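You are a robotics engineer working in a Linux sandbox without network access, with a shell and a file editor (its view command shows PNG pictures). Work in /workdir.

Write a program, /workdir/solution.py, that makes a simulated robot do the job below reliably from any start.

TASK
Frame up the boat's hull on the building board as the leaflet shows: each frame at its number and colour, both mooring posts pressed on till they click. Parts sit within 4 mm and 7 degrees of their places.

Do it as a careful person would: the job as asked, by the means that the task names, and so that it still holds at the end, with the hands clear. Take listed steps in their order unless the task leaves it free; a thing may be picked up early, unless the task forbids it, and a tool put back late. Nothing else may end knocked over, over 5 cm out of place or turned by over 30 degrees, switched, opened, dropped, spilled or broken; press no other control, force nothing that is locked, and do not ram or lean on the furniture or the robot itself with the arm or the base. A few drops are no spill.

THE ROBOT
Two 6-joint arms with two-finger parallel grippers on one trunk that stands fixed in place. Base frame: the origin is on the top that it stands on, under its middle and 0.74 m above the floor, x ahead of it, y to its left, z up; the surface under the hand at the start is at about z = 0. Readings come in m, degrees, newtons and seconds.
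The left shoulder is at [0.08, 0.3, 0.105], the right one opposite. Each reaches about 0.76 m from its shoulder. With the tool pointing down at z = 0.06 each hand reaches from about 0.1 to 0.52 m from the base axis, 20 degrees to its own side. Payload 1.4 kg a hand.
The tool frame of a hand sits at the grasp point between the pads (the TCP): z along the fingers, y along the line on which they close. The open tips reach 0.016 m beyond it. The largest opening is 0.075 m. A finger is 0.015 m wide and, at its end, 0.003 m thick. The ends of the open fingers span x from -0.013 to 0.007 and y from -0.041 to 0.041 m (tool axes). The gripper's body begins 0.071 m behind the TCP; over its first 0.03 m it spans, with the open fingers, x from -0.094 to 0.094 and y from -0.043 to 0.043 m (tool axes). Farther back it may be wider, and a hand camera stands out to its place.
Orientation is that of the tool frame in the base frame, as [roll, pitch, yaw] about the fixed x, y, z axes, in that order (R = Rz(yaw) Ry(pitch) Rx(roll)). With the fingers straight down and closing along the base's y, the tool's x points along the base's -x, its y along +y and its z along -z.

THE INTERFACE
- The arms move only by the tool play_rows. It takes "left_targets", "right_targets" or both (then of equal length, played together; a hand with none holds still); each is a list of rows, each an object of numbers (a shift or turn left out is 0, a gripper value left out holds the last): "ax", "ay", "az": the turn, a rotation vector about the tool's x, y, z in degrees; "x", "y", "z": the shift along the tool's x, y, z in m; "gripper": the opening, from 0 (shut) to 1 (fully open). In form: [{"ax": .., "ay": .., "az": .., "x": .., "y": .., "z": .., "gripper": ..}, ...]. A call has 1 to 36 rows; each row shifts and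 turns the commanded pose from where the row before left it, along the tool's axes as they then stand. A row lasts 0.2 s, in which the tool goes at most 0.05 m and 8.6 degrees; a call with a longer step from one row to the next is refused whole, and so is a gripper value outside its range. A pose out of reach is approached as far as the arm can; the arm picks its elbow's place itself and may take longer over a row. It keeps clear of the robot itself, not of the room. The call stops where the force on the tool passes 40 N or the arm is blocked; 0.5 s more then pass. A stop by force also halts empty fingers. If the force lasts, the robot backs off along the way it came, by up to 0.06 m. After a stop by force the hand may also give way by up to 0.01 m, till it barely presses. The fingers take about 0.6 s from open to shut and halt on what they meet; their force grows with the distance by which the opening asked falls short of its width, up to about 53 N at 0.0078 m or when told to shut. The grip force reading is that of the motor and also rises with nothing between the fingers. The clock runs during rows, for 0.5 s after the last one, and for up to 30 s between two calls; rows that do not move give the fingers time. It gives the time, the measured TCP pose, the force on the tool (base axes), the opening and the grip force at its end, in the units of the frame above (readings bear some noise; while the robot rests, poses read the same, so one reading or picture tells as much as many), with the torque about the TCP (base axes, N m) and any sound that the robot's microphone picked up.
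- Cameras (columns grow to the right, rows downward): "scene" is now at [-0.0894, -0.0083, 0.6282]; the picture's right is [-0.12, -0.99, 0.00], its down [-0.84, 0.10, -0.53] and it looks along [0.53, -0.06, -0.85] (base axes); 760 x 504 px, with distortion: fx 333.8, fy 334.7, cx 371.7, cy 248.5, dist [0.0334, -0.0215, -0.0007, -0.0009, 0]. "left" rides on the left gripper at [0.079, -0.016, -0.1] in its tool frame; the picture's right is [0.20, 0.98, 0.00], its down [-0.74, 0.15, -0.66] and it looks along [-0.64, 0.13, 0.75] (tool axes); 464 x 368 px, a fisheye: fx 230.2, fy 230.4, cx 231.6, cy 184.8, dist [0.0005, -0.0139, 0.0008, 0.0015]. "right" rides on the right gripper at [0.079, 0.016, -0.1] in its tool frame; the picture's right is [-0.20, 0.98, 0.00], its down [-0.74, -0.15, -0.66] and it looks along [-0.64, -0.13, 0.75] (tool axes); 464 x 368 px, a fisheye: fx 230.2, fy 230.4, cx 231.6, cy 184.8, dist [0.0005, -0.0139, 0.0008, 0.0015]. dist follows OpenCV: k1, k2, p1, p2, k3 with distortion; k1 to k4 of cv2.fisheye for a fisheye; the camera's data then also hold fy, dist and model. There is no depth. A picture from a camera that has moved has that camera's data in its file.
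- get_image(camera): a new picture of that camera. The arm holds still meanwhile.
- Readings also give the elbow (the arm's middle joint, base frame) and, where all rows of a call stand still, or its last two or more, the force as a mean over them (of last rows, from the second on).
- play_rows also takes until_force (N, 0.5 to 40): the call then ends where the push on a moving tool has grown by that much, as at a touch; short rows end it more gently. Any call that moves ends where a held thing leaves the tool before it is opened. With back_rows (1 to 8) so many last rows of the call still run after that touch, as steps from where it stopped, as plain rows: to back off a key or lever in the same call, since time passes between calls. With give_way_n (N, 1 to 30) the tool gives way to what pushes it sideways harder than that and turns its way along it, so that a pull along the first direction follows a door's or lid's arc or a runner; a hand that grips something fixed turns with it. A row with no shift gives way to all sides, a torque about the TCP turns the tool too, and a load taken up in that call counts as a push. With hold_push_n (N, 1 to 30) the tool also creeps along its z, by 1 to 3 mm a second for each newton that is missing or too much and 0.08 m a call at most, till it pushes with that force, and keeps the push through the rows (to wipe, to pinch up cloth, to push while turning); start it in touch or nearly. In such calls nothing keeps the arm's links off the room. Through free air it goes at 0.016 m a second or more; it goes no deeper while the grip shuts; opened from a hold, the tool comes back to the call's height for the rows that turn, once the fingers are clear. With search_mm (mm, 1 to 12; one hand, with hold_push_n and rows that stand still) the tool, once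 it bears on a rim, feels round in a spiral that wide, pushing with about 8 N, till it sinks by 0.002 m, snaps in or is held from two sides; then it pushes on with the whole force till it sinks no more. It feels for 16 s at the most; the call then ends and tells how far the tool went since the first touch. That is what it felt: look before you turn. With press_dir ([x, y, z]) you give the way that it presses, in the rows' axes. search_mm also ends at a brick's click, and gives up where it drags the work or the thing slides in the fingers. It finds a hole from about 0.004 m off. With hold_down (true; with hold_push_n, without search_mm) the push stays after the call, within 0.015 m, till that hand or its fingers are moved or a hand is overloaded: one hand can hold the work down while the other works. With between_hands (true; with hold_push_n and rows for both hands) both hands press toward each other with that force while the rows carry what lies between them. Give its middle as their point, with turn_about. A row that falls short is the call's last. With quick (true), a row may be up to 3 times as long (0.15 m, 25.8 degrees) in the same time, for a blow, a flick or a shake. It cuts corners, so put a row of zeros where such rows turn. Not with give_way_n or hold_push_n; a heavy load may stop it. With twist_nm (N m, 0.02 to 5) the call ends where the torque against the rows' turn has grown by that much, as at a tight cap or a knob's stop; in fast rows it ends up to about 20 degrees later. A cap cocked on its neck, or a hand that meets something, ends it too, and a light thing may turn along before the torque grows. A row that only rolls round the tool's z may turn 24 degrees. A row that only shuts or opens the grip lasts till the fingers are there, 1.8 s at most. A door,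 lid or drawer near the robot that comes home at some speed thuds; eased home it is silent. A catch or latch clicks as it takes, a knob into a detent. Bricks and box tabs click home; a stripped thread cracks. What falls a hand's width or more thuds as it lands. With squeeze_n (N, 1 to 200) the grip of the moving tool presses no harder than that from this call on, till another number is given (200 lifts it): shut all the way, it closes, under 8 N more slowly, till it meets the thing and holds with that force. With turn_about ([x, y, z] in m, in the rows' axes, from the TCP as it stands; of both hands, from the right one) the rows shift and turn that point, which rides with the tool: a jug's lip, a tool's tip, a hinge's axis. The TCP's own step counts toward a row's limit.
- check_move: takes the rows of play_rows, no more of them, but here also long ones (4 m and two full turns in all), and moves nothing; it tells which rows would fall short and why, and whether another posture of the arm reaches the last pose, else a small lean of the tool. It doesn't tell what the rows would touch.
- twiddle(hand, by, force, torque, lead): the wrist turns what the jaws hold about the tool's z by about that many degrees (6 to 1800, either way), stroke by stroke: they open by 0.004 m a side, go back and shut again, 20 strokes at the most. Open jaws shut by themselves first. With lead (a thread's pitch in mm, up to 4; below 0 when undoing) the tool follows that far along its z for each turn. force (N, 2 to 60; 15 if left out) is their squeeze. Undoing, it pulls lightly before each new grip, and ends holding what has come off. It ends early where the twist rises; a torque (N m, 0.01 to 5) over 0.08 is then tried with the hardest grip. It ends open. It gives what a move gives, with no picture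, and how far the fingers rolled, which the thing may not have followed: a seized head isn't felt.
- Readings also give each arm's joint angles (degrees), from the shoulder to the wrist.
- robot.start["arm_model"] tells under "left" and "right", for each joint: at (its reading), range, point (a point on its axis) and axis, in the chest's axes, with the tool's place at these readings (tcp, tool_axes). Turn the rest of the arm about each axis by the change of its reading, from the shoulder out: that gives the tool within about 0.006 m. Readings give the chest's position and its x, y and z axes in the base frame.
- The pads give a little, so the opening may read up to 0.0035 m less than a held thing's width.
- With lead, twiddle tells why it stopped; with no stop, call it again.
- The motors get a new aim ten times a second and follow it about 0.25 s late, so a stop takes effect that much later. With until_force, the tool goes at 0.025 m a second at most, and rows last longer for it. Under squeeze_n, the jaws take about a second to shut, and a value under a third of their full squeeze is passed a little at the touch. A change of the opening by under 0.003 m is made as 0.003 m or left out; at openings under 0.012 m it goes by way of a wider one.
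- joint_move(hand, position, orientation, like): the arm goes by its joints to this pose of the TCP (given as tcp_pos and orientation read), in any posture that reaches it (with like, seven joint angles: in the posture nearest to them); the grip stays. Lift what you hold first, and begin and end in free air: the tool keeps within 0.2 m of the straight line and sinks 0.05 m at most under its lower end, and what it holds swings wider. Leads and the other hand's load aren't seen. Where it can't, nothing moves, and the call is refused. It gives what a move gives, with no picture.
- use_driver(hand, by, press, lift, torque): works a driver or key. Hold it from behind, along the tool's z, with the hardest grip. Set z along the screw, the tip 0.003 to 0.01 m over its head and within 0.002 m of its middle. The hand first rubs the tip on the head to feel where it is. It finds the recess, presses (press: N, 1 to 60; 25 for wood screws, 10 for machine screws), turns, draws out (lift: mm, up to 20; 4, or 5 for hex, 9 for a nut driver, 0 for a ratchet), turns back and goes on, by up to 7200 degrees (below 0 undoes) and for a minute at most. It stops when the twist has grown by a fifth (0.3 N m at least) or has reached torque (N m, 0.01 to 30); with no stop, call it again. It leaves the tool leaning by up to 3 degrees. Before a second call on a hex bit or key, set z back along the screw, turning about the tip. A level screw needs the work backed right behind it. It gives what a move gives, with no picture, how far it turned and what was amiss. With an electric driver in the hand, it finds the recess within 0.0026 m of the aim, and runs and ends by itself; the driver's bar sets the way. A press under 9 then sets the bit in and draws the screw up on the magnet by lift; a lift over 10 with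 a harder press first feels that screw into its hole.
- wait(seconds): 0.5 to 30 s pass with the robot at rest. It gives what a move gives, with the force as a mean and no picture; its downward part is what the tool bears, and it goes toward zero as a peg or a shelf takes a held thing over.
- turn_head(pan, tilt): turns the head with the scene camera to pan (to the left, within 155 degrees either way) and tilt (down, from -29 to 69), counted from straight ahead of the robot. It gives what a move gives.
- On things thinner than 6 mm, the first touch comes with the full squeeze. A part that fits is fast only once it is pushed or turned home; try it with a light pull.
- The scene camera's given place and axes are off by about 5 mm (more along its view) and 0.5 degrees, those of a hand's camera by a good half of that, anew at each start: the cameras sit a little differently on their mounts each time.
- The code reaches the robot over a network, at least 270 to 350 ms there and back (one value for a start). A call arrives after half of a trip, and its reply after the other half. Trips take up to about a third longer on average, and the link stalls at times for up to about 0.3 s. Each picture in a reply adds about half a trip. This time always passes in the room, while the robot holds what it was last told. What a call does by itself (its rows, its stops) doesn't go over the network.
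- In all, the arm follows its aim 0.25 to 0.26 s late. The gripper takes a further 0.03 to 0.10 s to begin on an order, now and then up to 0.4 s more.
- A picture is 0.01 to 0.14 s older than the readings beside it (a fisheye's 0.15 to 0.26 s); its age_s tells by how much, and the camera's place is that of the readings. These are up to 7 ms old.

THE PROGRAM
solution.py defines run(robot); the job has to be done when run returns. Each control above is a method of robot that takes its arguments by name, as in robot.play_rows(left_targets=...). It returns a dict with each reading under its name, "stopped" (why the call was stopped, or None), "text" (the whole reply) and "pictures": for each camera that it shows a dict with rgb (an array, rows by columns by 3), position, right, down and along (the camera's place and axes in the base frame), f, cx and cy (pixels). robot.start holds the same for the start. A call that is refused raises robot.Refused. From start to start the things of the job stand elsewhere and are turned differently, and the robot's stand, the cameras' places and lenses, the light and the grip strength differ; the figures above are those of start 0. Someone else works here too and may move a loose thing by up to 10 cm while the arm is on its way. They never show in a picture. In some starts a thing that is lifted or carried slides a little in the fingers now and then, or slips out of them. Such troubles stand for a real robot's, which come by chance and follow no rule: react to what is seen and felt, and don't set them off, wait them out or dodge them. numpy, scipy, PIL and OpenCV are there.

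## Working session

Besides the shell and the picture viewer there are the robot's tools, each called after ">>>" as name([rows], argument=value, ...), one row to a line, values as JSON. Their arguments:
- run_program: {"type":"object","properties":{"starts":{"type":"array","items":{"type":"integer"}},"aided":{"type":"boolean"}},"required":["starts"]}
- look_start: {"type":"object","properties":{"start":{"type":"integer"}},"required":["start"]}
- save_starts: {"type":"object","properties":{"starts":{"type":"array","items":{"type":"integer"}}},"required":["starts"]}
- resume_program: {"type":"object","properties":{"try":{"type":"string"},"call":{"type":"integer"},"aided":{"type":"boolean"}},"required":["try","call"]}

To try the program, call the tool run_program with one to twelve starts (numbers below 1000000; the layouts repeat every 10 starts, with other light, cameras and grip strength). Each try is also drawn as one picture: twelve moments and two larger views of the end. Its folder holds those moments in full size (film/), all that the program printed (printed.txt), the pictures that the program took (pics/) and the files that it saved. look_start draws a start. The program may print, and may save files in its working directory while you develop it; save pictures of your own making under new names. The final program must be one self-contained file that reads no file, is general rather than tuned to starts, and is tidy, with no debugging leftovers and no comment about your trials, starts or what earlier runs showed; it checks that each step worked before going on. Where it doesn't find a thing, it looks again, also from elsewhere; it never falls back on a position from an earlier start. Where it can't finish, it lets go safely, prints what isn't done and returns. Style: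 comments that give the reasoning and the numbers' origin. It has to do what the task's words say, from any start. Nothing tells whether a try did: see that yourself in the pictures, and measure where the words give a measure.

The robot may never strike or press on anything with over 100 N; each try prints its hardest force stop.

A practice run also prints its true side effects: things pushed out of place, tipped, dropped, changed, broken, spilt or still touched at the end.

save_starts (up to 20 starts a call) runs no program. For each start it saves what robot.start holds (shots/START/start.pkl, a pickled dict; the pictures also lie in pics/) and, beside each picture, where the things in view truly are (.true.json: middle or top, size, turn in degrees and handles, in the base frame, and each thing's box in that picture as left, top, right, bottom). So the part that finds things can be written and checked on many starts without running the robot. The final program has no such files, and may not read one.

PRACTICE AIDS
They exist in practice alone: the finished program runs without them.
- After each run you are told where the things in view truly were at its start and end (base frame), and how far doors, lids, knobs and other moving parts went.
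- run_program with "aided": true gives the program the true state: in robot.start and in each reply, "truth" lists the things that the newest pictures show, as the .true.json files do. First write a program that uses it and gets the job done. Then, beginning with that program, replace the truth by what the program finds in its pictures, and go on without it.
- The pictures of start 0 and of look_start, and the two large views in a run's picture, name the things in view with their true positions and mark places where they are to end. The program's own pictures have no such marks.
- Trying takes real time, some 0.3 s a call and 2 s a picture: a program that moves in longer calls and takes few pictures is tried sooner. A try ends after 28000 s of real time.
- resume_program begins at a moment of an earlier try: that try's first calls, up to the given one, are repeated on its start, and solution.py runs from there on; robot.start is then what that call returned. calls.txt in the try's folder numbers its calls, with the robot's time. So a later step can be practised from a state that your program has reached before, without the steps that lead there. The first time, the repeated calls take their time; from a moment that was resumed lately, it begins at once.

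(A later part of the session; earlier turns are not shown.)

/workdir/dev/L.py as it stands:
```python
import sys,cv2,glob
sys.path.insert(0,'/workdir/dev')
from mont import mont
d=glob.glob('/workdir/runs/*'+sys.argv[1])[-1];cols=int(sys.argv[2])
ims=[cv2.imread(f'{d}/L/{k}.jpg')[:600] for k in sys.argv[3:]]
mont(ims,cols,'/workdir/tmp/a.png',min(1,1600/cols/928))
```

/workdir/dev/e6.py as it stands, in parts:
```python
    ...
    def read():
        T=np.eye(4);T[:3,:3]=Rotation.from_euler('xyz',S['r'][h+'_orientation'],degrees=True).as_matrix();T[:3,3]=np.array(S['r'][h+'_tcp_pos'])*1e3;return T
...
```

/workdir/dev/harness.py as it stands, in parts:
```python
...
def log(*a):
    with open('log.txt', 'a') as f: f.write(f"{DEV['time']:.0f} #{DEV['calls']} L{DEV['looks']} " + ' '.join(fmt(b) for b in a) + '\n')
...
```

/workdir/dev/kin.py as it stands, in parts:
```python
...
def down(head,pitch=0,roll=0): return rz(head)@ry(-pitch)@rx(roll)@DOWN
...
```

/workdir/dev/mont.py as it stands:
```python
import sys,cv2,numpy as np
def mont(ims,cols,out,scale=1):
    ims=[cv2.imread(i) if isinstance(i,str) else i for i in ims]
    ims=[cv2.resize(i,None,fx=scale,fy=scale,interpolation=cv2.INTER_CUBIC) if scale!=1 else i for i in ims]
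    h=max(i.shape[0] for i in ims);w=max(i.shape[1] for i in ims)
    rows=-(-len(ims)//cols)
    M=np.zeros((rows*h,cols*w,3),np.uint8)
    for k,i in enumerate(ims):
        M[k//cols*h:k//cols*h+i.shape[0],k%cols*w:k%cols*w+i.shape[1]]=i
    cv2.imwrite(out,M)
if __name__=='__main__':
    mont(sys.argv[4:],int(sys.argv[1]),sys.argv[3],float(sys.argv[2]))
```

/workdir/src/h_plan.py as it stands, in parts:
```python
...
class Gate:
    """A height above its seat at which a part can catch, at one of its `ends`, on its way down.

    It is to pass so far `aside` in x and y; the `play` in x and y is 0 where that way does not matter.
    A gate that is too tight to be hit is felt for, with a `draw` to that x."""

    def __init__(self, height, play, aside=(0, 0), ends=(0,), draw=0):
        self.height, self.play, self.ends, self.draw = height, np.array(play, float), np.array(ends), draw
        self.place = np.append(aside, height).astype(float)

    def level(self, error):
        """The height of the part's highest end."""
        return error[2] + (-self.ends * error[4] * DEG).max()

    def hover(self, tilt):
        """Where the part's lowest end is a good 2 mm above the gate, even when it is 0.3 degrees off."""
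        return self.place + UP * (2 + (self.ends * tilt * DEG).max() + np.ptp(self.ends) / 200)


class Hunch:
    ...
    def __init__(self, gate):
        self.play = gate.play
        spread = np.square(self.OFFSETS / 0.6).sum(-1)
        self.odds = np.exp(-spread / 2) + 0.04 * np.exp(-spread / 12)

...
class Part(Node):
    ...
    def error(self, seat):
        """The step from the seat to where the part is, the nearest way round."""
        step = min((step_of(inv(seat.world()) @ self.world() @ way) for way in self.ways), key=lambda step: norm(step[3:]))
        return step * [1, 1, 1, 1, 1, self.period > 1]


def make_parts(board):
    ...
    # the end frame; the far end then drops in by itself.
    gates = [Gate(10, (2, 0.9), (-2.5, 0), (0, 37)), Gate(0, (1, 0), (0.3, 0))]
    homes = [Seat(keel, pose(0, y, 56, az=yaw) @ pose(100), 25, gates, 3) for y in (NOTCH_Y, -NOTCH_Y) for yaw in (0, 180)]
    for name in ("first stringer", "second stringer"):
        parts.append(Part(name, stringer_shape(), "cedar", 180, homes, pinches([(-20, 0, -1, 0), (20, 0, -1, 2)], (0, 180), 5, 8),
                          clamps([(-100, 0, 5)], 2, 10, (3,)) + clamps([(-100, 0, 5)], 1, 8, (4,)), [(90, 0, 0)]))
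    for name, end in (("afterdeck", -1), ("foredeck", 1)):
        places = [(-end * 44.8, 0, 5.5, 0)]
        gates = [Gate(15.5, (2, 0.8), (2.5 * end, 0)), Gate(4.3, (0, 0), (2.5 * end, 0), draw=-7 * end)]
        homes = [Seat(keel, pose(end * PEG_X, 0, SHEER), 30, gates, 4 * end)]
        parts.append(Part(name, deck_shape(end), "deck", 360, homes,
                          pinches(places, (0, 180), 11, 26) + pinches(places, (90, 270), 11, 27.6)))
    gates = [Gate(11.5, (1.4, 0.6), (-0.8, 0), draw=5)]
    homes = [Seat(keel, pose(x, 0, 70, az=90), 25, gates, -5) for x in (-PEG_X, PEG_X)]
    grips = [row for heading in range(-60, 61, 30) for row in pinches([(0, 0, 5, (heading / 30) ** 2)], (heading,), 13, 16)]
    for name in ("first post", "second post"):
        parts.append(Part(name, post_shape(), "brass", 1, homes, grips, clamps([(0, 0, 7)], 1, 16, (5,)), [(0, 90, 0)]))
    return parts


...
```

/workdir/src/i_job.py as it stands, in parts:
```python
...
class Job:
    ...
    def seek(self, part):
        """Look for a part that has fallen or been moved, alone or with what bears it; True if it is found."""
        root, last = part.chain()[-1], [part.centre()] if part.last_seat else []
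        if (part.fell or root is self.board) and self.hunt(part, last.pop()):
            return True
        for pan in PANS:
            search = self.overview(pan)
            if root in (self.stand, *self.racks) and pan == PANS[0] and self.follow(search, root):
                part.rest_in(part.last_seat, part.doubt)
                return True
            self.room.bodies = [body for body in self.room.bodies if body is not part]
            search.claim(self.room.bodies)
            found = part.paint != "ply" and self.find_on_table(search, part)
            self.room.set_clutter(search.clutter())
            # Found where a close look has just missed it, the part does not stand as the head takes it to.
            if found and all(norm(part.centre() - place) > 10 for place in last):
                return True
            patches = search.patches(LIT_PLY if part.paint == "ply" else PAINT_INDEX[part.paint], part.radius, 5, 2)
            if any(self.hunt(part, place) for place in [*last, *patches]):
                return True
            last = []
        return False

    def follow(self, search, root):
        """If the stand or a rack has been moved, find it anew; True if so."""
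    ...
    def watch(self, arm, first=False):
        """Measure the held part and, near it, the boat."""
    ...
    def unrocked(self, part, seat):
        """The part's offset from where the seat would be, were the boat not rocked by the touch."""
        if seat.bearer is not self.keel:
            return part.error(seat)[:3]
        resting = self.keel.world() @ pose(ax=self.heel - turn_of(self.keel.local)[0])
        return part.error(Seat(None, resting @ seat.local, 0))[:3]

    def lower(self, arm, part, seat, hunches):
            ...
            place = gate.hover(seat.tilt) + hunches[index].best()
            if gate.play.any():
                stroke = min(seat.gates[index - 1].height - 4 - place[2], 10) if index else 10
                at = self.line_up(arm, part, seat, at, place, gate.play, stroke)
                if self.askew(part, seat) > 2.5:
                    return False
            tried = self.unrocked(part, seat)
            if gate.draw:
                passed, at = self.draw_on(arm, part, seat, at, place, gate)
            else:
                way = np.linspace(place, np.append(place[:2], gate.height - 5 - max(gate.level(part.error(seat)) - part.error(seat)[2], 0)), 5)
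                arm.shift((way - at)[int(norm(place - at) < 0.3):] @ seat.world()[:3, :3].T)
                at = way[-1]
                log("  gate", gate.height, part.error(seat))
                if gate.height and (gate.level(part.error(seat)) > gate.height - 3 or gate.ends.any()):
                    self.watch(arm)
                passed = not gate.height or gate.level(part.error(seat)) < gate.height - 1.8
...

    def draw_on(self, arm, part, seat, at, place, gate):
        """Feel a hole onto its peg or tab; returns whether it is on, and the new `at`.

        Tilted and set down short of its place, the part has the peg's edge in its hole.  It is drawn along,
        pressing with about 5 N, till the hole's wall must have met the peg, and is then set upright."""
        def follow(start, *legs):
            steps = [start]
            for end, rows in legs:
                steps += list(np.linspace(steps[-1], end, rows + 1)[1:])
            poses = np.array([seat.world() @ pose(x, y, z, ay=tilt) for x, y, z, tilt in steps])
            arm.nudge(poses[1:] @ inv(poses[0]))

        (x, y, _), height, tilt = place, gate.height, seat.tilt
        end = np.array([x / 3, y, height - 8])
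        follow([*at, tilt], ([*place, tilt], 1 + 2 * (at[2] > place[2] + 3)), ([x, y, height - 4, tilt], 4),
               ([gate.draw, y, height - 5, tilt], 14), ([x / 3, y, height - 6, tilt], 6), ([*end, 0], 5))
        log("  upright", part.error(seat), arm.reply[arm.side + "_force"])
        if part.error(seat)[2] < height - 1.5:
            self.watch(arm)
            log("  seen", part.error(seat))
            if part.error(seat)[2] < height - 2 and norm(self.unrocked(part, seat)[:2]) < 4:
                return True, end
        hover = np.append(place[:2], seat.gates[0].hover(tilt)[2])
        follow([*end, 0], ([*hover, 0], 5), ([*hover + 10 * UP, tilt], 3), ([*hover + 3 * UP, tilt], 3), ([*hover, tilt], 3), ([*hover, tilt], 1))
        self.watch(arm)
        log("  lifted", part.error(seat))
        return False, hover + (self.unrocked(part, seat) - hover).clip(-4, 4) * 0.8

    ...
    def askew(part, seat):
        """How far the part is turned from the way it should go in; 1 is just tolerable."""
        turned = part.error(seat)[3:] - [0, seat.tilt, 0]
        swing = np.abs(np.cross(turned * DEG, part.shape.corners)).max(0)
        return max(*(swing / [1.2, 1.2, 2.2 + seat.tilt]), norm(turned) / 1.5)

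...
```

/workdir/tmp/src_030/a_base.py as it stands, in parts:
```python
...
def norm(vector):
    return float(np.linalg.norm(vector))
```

```bash
cd /workdir && python3 - <<'E'
def sub(f, a, b, n=1):
    s=open(f).read(); assert s.count(a)>=1, (f,a); assert n==0 or s.count(a)==n, (f,a,s.count(a)); open(f,'w').write(s.replace(a,b))
h='src/h_plan.py';j='src/i_job.py'
sub(h,'''    A gate that is too tight to be hit is felt for, with a `draw` to that x."""

    def __init__(self, height, play, aside=(0, 0), ends=(0,), draw=0):
        self.height, self.play, self.ends, self.draw = height, np.array(play, float), np.array(ends), draw
''','''    A gate that is too tight to be hit is felt for, with a `draw` to that x, aiming so far (`depth`) below it."""

    def __init__(self, height, play, aside=(0, 0), ends=(0,), draw=0, depth=0):
        self.height, self.play, self.ends, self.draw, self.depth = height, np.array(play, float), np.array(ends), draw, depth
''')
sub(h,"draw=-7 * end)","draw=-11 * end, depth=4)")
sub(h,"(-0.8, 0), draw=5)]","(-0.8, 0), draw=5, depth=9.5)]")
sub(h,"25, gates, -5) for x","25, gates, -7) for x")
sub(h,"        self.play = gate.play\n","        self.play, self.firmness = gate.play, 1.0\n")
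sub(j,"passed, at = self.draw_on(arm, part, seat, at, place, gate)","passed, at = self.draw_on(arm, part, seat, at, place, gate, hunches[index])")
sub(j,"def draw_on(self, arm, part, seat, at, place, gate):","def draw_on(self, arm, part, seat, at, place, gate, hunch):")
s=open(j).read()
a=s.index("        (x, y, _), height, tilt = place, gate.height, seat.tilt"); b=s.index("        hover = np.append(place[:2], seat.gates[0].hover(tilt)[2])")
s=s[:a]+'''        (x, y, _), level, tilt = place, gate.height - gate.depth * hunch.firmness, seat.tilt
        end = np.array([x / 3, y, min(level - 3, gate.height - 8)])
        follow([*at, tilt], ([*place, tilt], 1 + 2 * (at[2] > place[2] + 3)), ([x, y, level + 1, tilt], 5),
               ([gate.draw, y, level, tilt], 14), ([x / 3, y, level - 1, tilt], 6), ([*end, 0], 5))
        log("  upright", part.error(seat), arm.reply[arm.side + "_force"], hunch.firmness)
        self.watch(arm)
        log("  seen", part.error(seat))
        off = self.unrocked(part, seat)
        if part.error(seat)[2] < min(gate.height - 2, 0.76 * gate.height) and norm(off[:2]) < 4:
            return True, end
        # Pressed too lightly, it skips over the edge; too firmly, friction holds it where it was set down.
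        hunch.firmness = np.clip(hunch.firmness * (1.25 if off[0] * np.sign(gate.draw) > 0.5 else 0.75), 0.45, 1.6)
'''+s[b:]
open(j,'w').write(s)
sub(j,"2.2 + seat.tilt]","2.2 + abs(seat.tilt)]")
sub(j,"part.radius, 5, 2)","part.radius, 5, 3)")
sub(j,"pressing with about 5 N, till","pressing with a few newtons, till")
E
W=150 ./lg.sh 031_start56 6 'found|PLAN motor' | grep -E "motor|MISHAP" | cut -c1-170 | head -20;  W=150 ./lg.sh 031_start59 6 'found' | grep -E "servo|MISHAP" | cut -c1-170 | head -8; python3 dev/L.py 031_start56 2 137 139
```

```text
16 #5 L0 found motor bed 0.80 [275.8 -552.3 69.7]
699 #362 L136 PLAN motor bed right home 30 [-0.3 0 28.7] 1.30
L137 sight motor bed 0.13 (0.49,83) (0.49,83) [12.3 -11.0 0 0 0 -3.5] [12.3 -11.0 0 0 0 -3.5]
L138 sight motor bed 0.12 (0.61,74) (0.61,74) [-10.0 -14.7 0 0 0 1.3] [-10.0 -14.7 0 0 0 1.3]
706 #364 L138 MISHAP the motor bed is not where it was seen
720 #371 L138 found motor bed 0.82 [275.6 -552.3 69.3]
L140 hunt motor bed 1878.0743 0.99 241 [261.7 -560.8 16.2] 0.53
L141 hunt motor bed 839.94354 0.70 164 [261.2 -559.6 17.3] 91.37
L142 hunt motor bed 825.57666 0.70 179 [261.2 -559.7 17.8] 89.15
L143 hunt motor bed 1271.7087 0.90 254 [261.6 -560.7 16.7] 89.35
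L144 hunt motor bed 1030.2892 0.78 251 [261.7 -560.6 16.4] 90.75
L145 hunt motor bed 1151.8887 0.82 240 [261.6 -560.7 16.3] 179.74
L146 hunt motor bed 1482.6084 0.98 241 [261.6 -561.0 16.5] 0.66
742 #382 L146 HUNT motor bed 4 0.99 [261.7 -560.8 16.2] 0.53
742 #382 L146 PLAN motor bed right home 25 [0 0 28.4] 1.20
L147 sight motor bed 0.43 (0.93,85) (0.93,85) [1.5 -2.9 0 0 0 0.1] [1.5 -2.9 0 0 0 0.1]
L148 sight motor bed 0.13 (0.51,76) (0.51,76) [-1.1 -2.0 0 0 0 1.8] [-1.1 -2.0 0 0 0 1.8]
L149 sight motor bed 0.45 (0.91,97) (0.91,97) [-0.56 0.21 0.00 -0.00 -0.00 0.09] [-0.56 0.21 0.00 -0.00 -0.00 0.09]
L150 sight motor bed 0.47 (0.92,99) (0.92,99) [-0.46 0.11 -0.00 -0.00 -0.00 0.08] [-0.46 0.11 -0.00 -0.00 -0.00 0.08]
L159 sight motor bed 0.46 (0.89,75) (0.88,1478) [0.00 0.00 0.00 0.00 0.00 0.00] [-0.06 -0.44 -0.48 0.86 0.15 -0.72]
16 #5 L0 found servo bed 0.75 [418.8 -411.7 69.4]
630 #327 L140 PLAN servo bed right home 40 [-5.8 0 26.6] 14.39
L141 sight servo bed 0.02 (0.08,79) (0.08,79) [8.0 4.8 0 0 0 2.4] [8.0 4.8 0 0 0 2.4]
L142 sight servo bed 0.02 (0.01,78) (0.01,78) [-3.5 -3.7 0 0 0 -2.3] [-3.5 -3.7 0 0 0 -2.3]
637 #329 L142 MISHAP the servo bed is not where it was seen
652 #336 L142 found servo bed 0.76 [425.8 -331.2 65.5]
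652 #336 L142 PLAN servo bed right home 40 [-5.8 0 26.6] 13.40
L143 sight servo bed 0.35 (0.93,84) (0.93,84) [1.4 4.0 0 0 0 -0.2] [1.4 4.0 0 0 0 -0.2]
```

View /workdir/tmp/a.png

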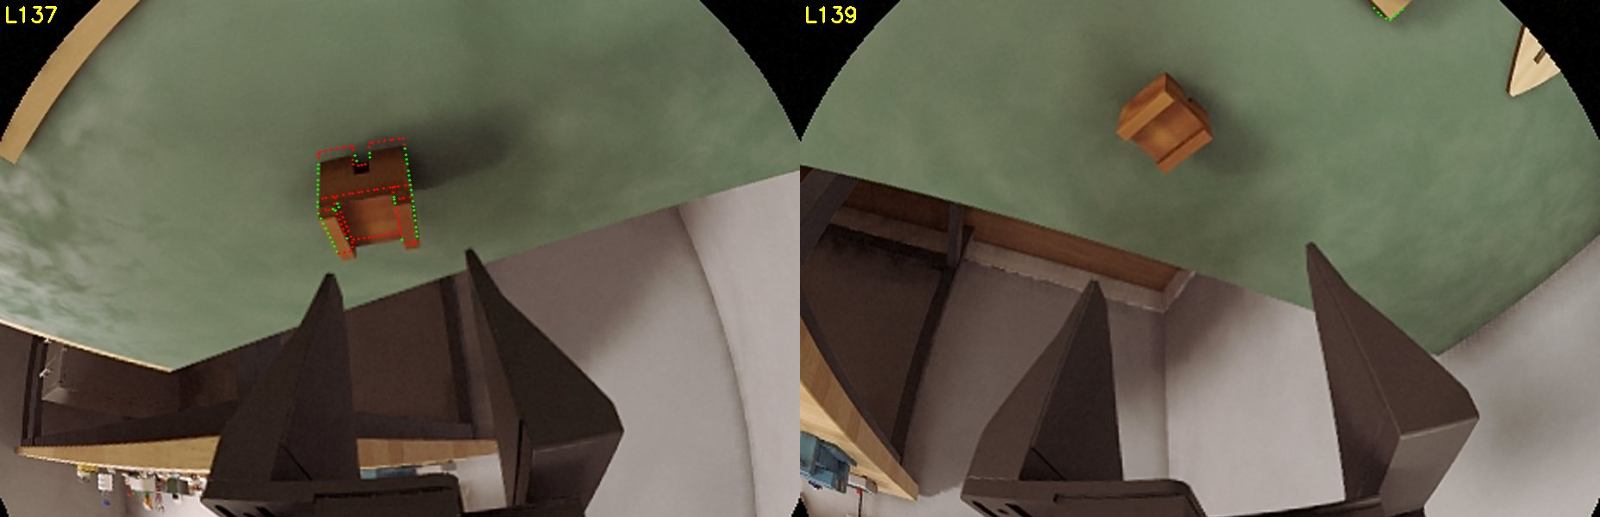

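```bash
cd /workdir && cat dev/ck.py; python3 - <<'E'
import re,glob,collections,numpy as np
S=collections.defaultdict(list);D=[]
for f in glob.glob('runs/031_*/log.txt'):
    L=open(f).read().split('\n');prev=None
    for l in L:
        m=re.match(r'\d+ #(\d+) L\d+\s+sight (.*?) (-?[\d.]+) \(([\d.]+),(\d+)\) \(([\d.]+),(\d+)\) \[(.*?)\]',l)
        if m:
            k=re.sub(r' \d','',m[2]).replace('first ','').replace('second ','');e=(float(m[3]),float(m[4]),int(m[5]),f[-15:-8],m[1])
            D.append(np.hypot(*[float(x) for x in m[8].split()[:2]]))
            if prev==(k,m[1]): S[k][-1]=max(S[k][-1],e)
            else: S[k].append(e)
            prev=(k,m[1])
for k,v in S.items(): print(k,len(v),[x[1:] for x in sorted(v,key=lambda e:e[1])[:4]],min(x[2] for x in v))
print(np.sort(D)[-25:].round())
E
```

```text
# load checkpoints / replay looks offline
from tape import *
def log(*a): pass
import dv as _dv
for _f in sorted(glob.glob("/workdir/src/[i-z]_*.py")): exec(open(_f).read())
class Un(pickle.Unpickler):
    def persistent_load(self, n): return globals()[n]
def cks(run):
    d=glob.glob('/workdir/runs/*'+run)[-1]
    return sorted(glob.glob(d+'/ck_*.pkl'),key=lambda f:float(os.path.basename(f).split('_')[1]))
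def job_of(f): return Un(open(f,'rb')).load()[0]
def viewof(job,arm,pic):
    j=solve(inv(arm.foot)@camera_pose(pic)@inv(arm.mount))
    tool=Node(arm.true_pose(j),[3,3,3,1,1,1]);return View(pic,Node(arm.camera.local,None,tool)),tool
keel 36 [(0.69, 179, 'start52', '27'), (0.69, 205, 'start52', '29'), (0.77, 235, 'start52', '25'), (0.8, 196, 'start58', '27')] 103
frame 292 [(0.77, 141, 'start59', '165'), (0.78, 129, 'start59', '299'), (0.78, 93, 'start51', '236'), (0.8, 103, 'start59', '188')] 67
servo bed 44 [(0.08, 79, 'start59', '329'), (0.72, 89, 'start52', '308'), (0.74, 88, 'start52', '310'), (0.74, 53, 'start51', '414')] 49
ballast saddle 39 [(0.67, 66, 'start51', '450'), (0.82, 74, 'start54', '372'), (0.83, 92, 'start55', '374'), (0.83, 88, 'start55', '376')] 47
motor bed 39 [(0.49, 83, 'start56', '364'), (0.69, 72, 'start51', '483'), (0.77, 69, 'start59', '434'), (0.8, 61, 'start54', '437')] 61
stringer 73 [(0.52, 52, 'start51', '573'), (0.67, 70, 'start55', '499'), (0.69, 59, 'start59', '518'), (0.72, 67, 'start54', '511')] 51
foredeck 37 [(0.87, 234, 'start52', '483'), (0.89, 239, 'start58', '638'), (0.92, 243, 'start51', '635'), (0.94, 238, 'start59', '551')] 229
afterdeck 33 [(0.8, 247, 'start55', '551'), (0.83, 235, 'start57', '586'), (0.84, 238, 'start59', '585'), (0.85, 233, 'start54', '587')] 185
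post 98 [(0.77, 31, 'start56', '589'), (0.81, 32, 'start57', '629'), (0.81, 31, 'start57', '638'), (0.83, 35, 'start54', '624')] 27
[ 9. 10. 10. 10. 11. 11. 11. 11. 11. 12. 12. 12. 12. 13. 13. 13. 13. 15.
 15. 15. 15. 16. 16. 17. 18.]
```

```bash
cd /workdir && grep -n -E "sight (first|second) stringer" runs/031_start51/log.txt | cut -c1-170; n=$(grep -E "#573 .*sight" runs/031_start51/log.txt | awk '{print substr($3,2)}'); m=$(grep -E "#27 .*sight" runs/031_start52/log.txt | awk '{print substr($3,2)}'); echo $n $m; python3 dev/L.py 031_start51 2 $n $((n+1)); cp tmp/a.png tmp/b.png; python3 dev/L.py 031_start52 2 $m 5; python3 -c "
import cv2,numpy as np
cv2.imwrite('tmp/a.png',np.vstack([cv2.imread('tmp/b.png'),cv2.imread('tmp/a.png')]))"; cat dev/tape.py | head -40
```

```text
447:910 #486 L220       sight first stringer 0.41 (0.91,89) (0.95,337) [-4.3 -1.6 -0.0 0.0 0.0 0.0] [0.02 -0.03 -0.00 0.00 0.00 0.03]
449:913 #488 L221       sight first stringer 0.39 (0.94,112) (0.95,354) [-0.35 0.02 0.00 0.00 -0.00 -0.21] [0.02 -0.00 -0.00 0.00 0.00 -0.01]
452:917 #490 L222       sight first stringer 0.39 (0.96,102) (0.92,344) [-0.07 -0.03 0.00 -0.00 -0.00 0.07] [-0.11 -0.08 -0.00 0.00 -0.00 -0.04]
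455:920 #492 L223       sight first stringer 0.38 (0.95,101) (0.93,343) [-0.07 -0.00 -0.00 0.00 0.00 -0.06] [-0.08 -0.02 -0.00 0.00 0.00 0.01]
500:994 #539 L256       sight first stringer 0.34 (0.80,60) (0.76,778) [0.00 0.00 0.00 0.00 0.00 0.00] [-0.0 -0.4 -3.2 1.2 0.2 -0.4]
504:999 #542 L257       sight second stringer 0.38 (0.95,98) (0.95,270) [0.0 3.3 -0.0 0.0 0.0 -0.1] [0.01 -0.66 -0.00 0.00 -0.00 -0.11]
506:1002 #544 L258       sight second stringer 0.34 (0.96,83) (0.90,256) [-0.53 -0.58 0.00 0.00 -0.00 0.02] [-0.12 -0.59 -0.00 0.00 -0.00 -0.08]
509:1005 #546 L259       sight second stringer 0.35 (0.97,80) (0.92,258) [-0.21 0.12 0.00 -0.00 -0.00 -0.04] [0.12 -0.52 -0.00 0.00 0.00 -0.01]
512:1008 #548 L260       sight second stringer 0.35 (0.96,79) (0.94,252) [0.02 -0.06 0.00 -0.00 -0.00 -0.05] [0.23 -0.44 -0.00 0.00 -0.00 0.07]
534:1048 #573 L274       sight second stringer 0.29 (0.52,52) (0.66,739) [0.00 0.00 0.00 0.00 0.00 0.00] [-0.0 1.2 -1.9 2.3 -0.2 -0.2]
274 16
from dv import *
def tape(run):
    d=glob.glob('/workdir/runs/*'+run)[-1];out=[]
    with open(d+'/tape.pkl','rb') as f:
        while True:
            try: out.append(pickle.load(f))
            except EOFError: return out
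def joints(T,h):
    foot=pose(60,300 if h=='left' else -300);C=toolpose(T[0][2],h);out=[]
    for i,(n,kw,r) in enumerate(T):
        if n=='get_image':
            if kw['camera']==h: out.append((i,'pic',None,solve(inv(foot)@campose(r['pictures'][h])@inv(inv(toolpose(T[0][2],h))@campose(T[0][2]['pictures'][h]))),None))
            continue
        if h+'_targets' not in kw: continue
        for row in kw[h+'_targets']: C=C@pose(*[row.get(k,0)*s for k,s in zip(('x','y','z','ax','ay','az'),(1e3,1e3,1e3,1,1,1))])
        R=toolpose(r,h);out.append((i,len(kw[h+'_targets']),solve(inv(foot)@C),solve(inv(foot)@R),R[:3,3]-C[:3,3],r[h+'_force']))
        if r['stopped']: C=R
    return out
if __name__=='__main__':
    last=None
    for o in joints(tape(sys.argv[1]),sys.argv[2]):
        if int(sys.argv[3])<=o[0]<=int(sys.argv[4]):
            if o[1]=='pic': print('     pic moved',o[3]-last[3]) if abs(o[3]-last[3]).max()>0.12 else 0
            else: print(o[0],o[1],o[2].round(0),'dcmd',o[2]-last[2],'lag',o[3]-o[2],o[4].round(1),o[5])
        if o[1]!='pic': last=o
```

View /workdir/tmp/a.png

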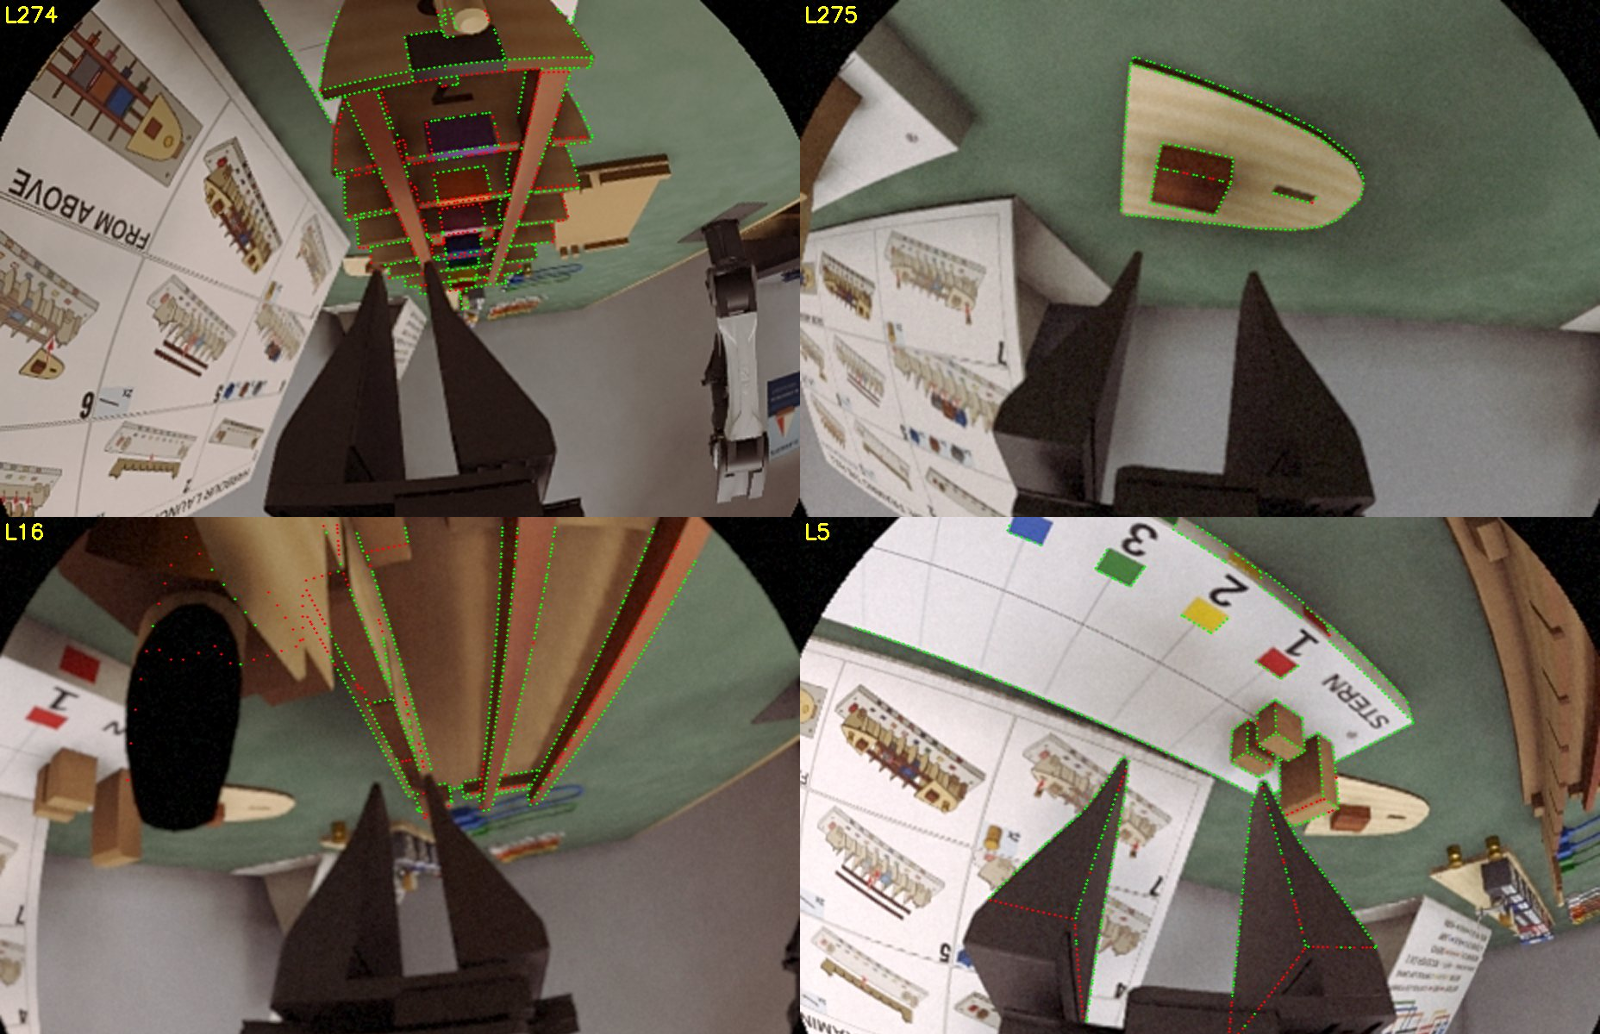

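```bash
cd /workdir && wc -l src/*.py && cat mkfinal.sh mk.sh && ls
```

```text
    68 src/a_base.py
   127 src/b_shape.py
   284 src/c_vision.py
    87 src/d_parts.py
    54 src/e_kin.py
   259 src/f_find.py
   285 src/g_arm.py
   301 src/h_plan.py
   650 src/i_job.py
  2115 total
#!/bin/bash
# the clean program: the sources without development lines
cd /workdir; cat src/*.py | grep -v -E '^\s*(log|checkpoint)\(' > ${1:-solution.py}; python3 -c "import ast;ast.parse(open('${1:-solution.py}').read())"
#!/bin/bash
cd /workdir; (echo "import os; os.environ['OPENBLAS_NUM_THREADS']='1'"; for f in src/*.py; do cat $f; done; cat dev/harness.py "$@") > solution.py; python3 -c "import solution"
dev
lg.sh
mk.sh
mkfinal.sh
pics
runs
shots
solution.py
src
start0
tmp
```

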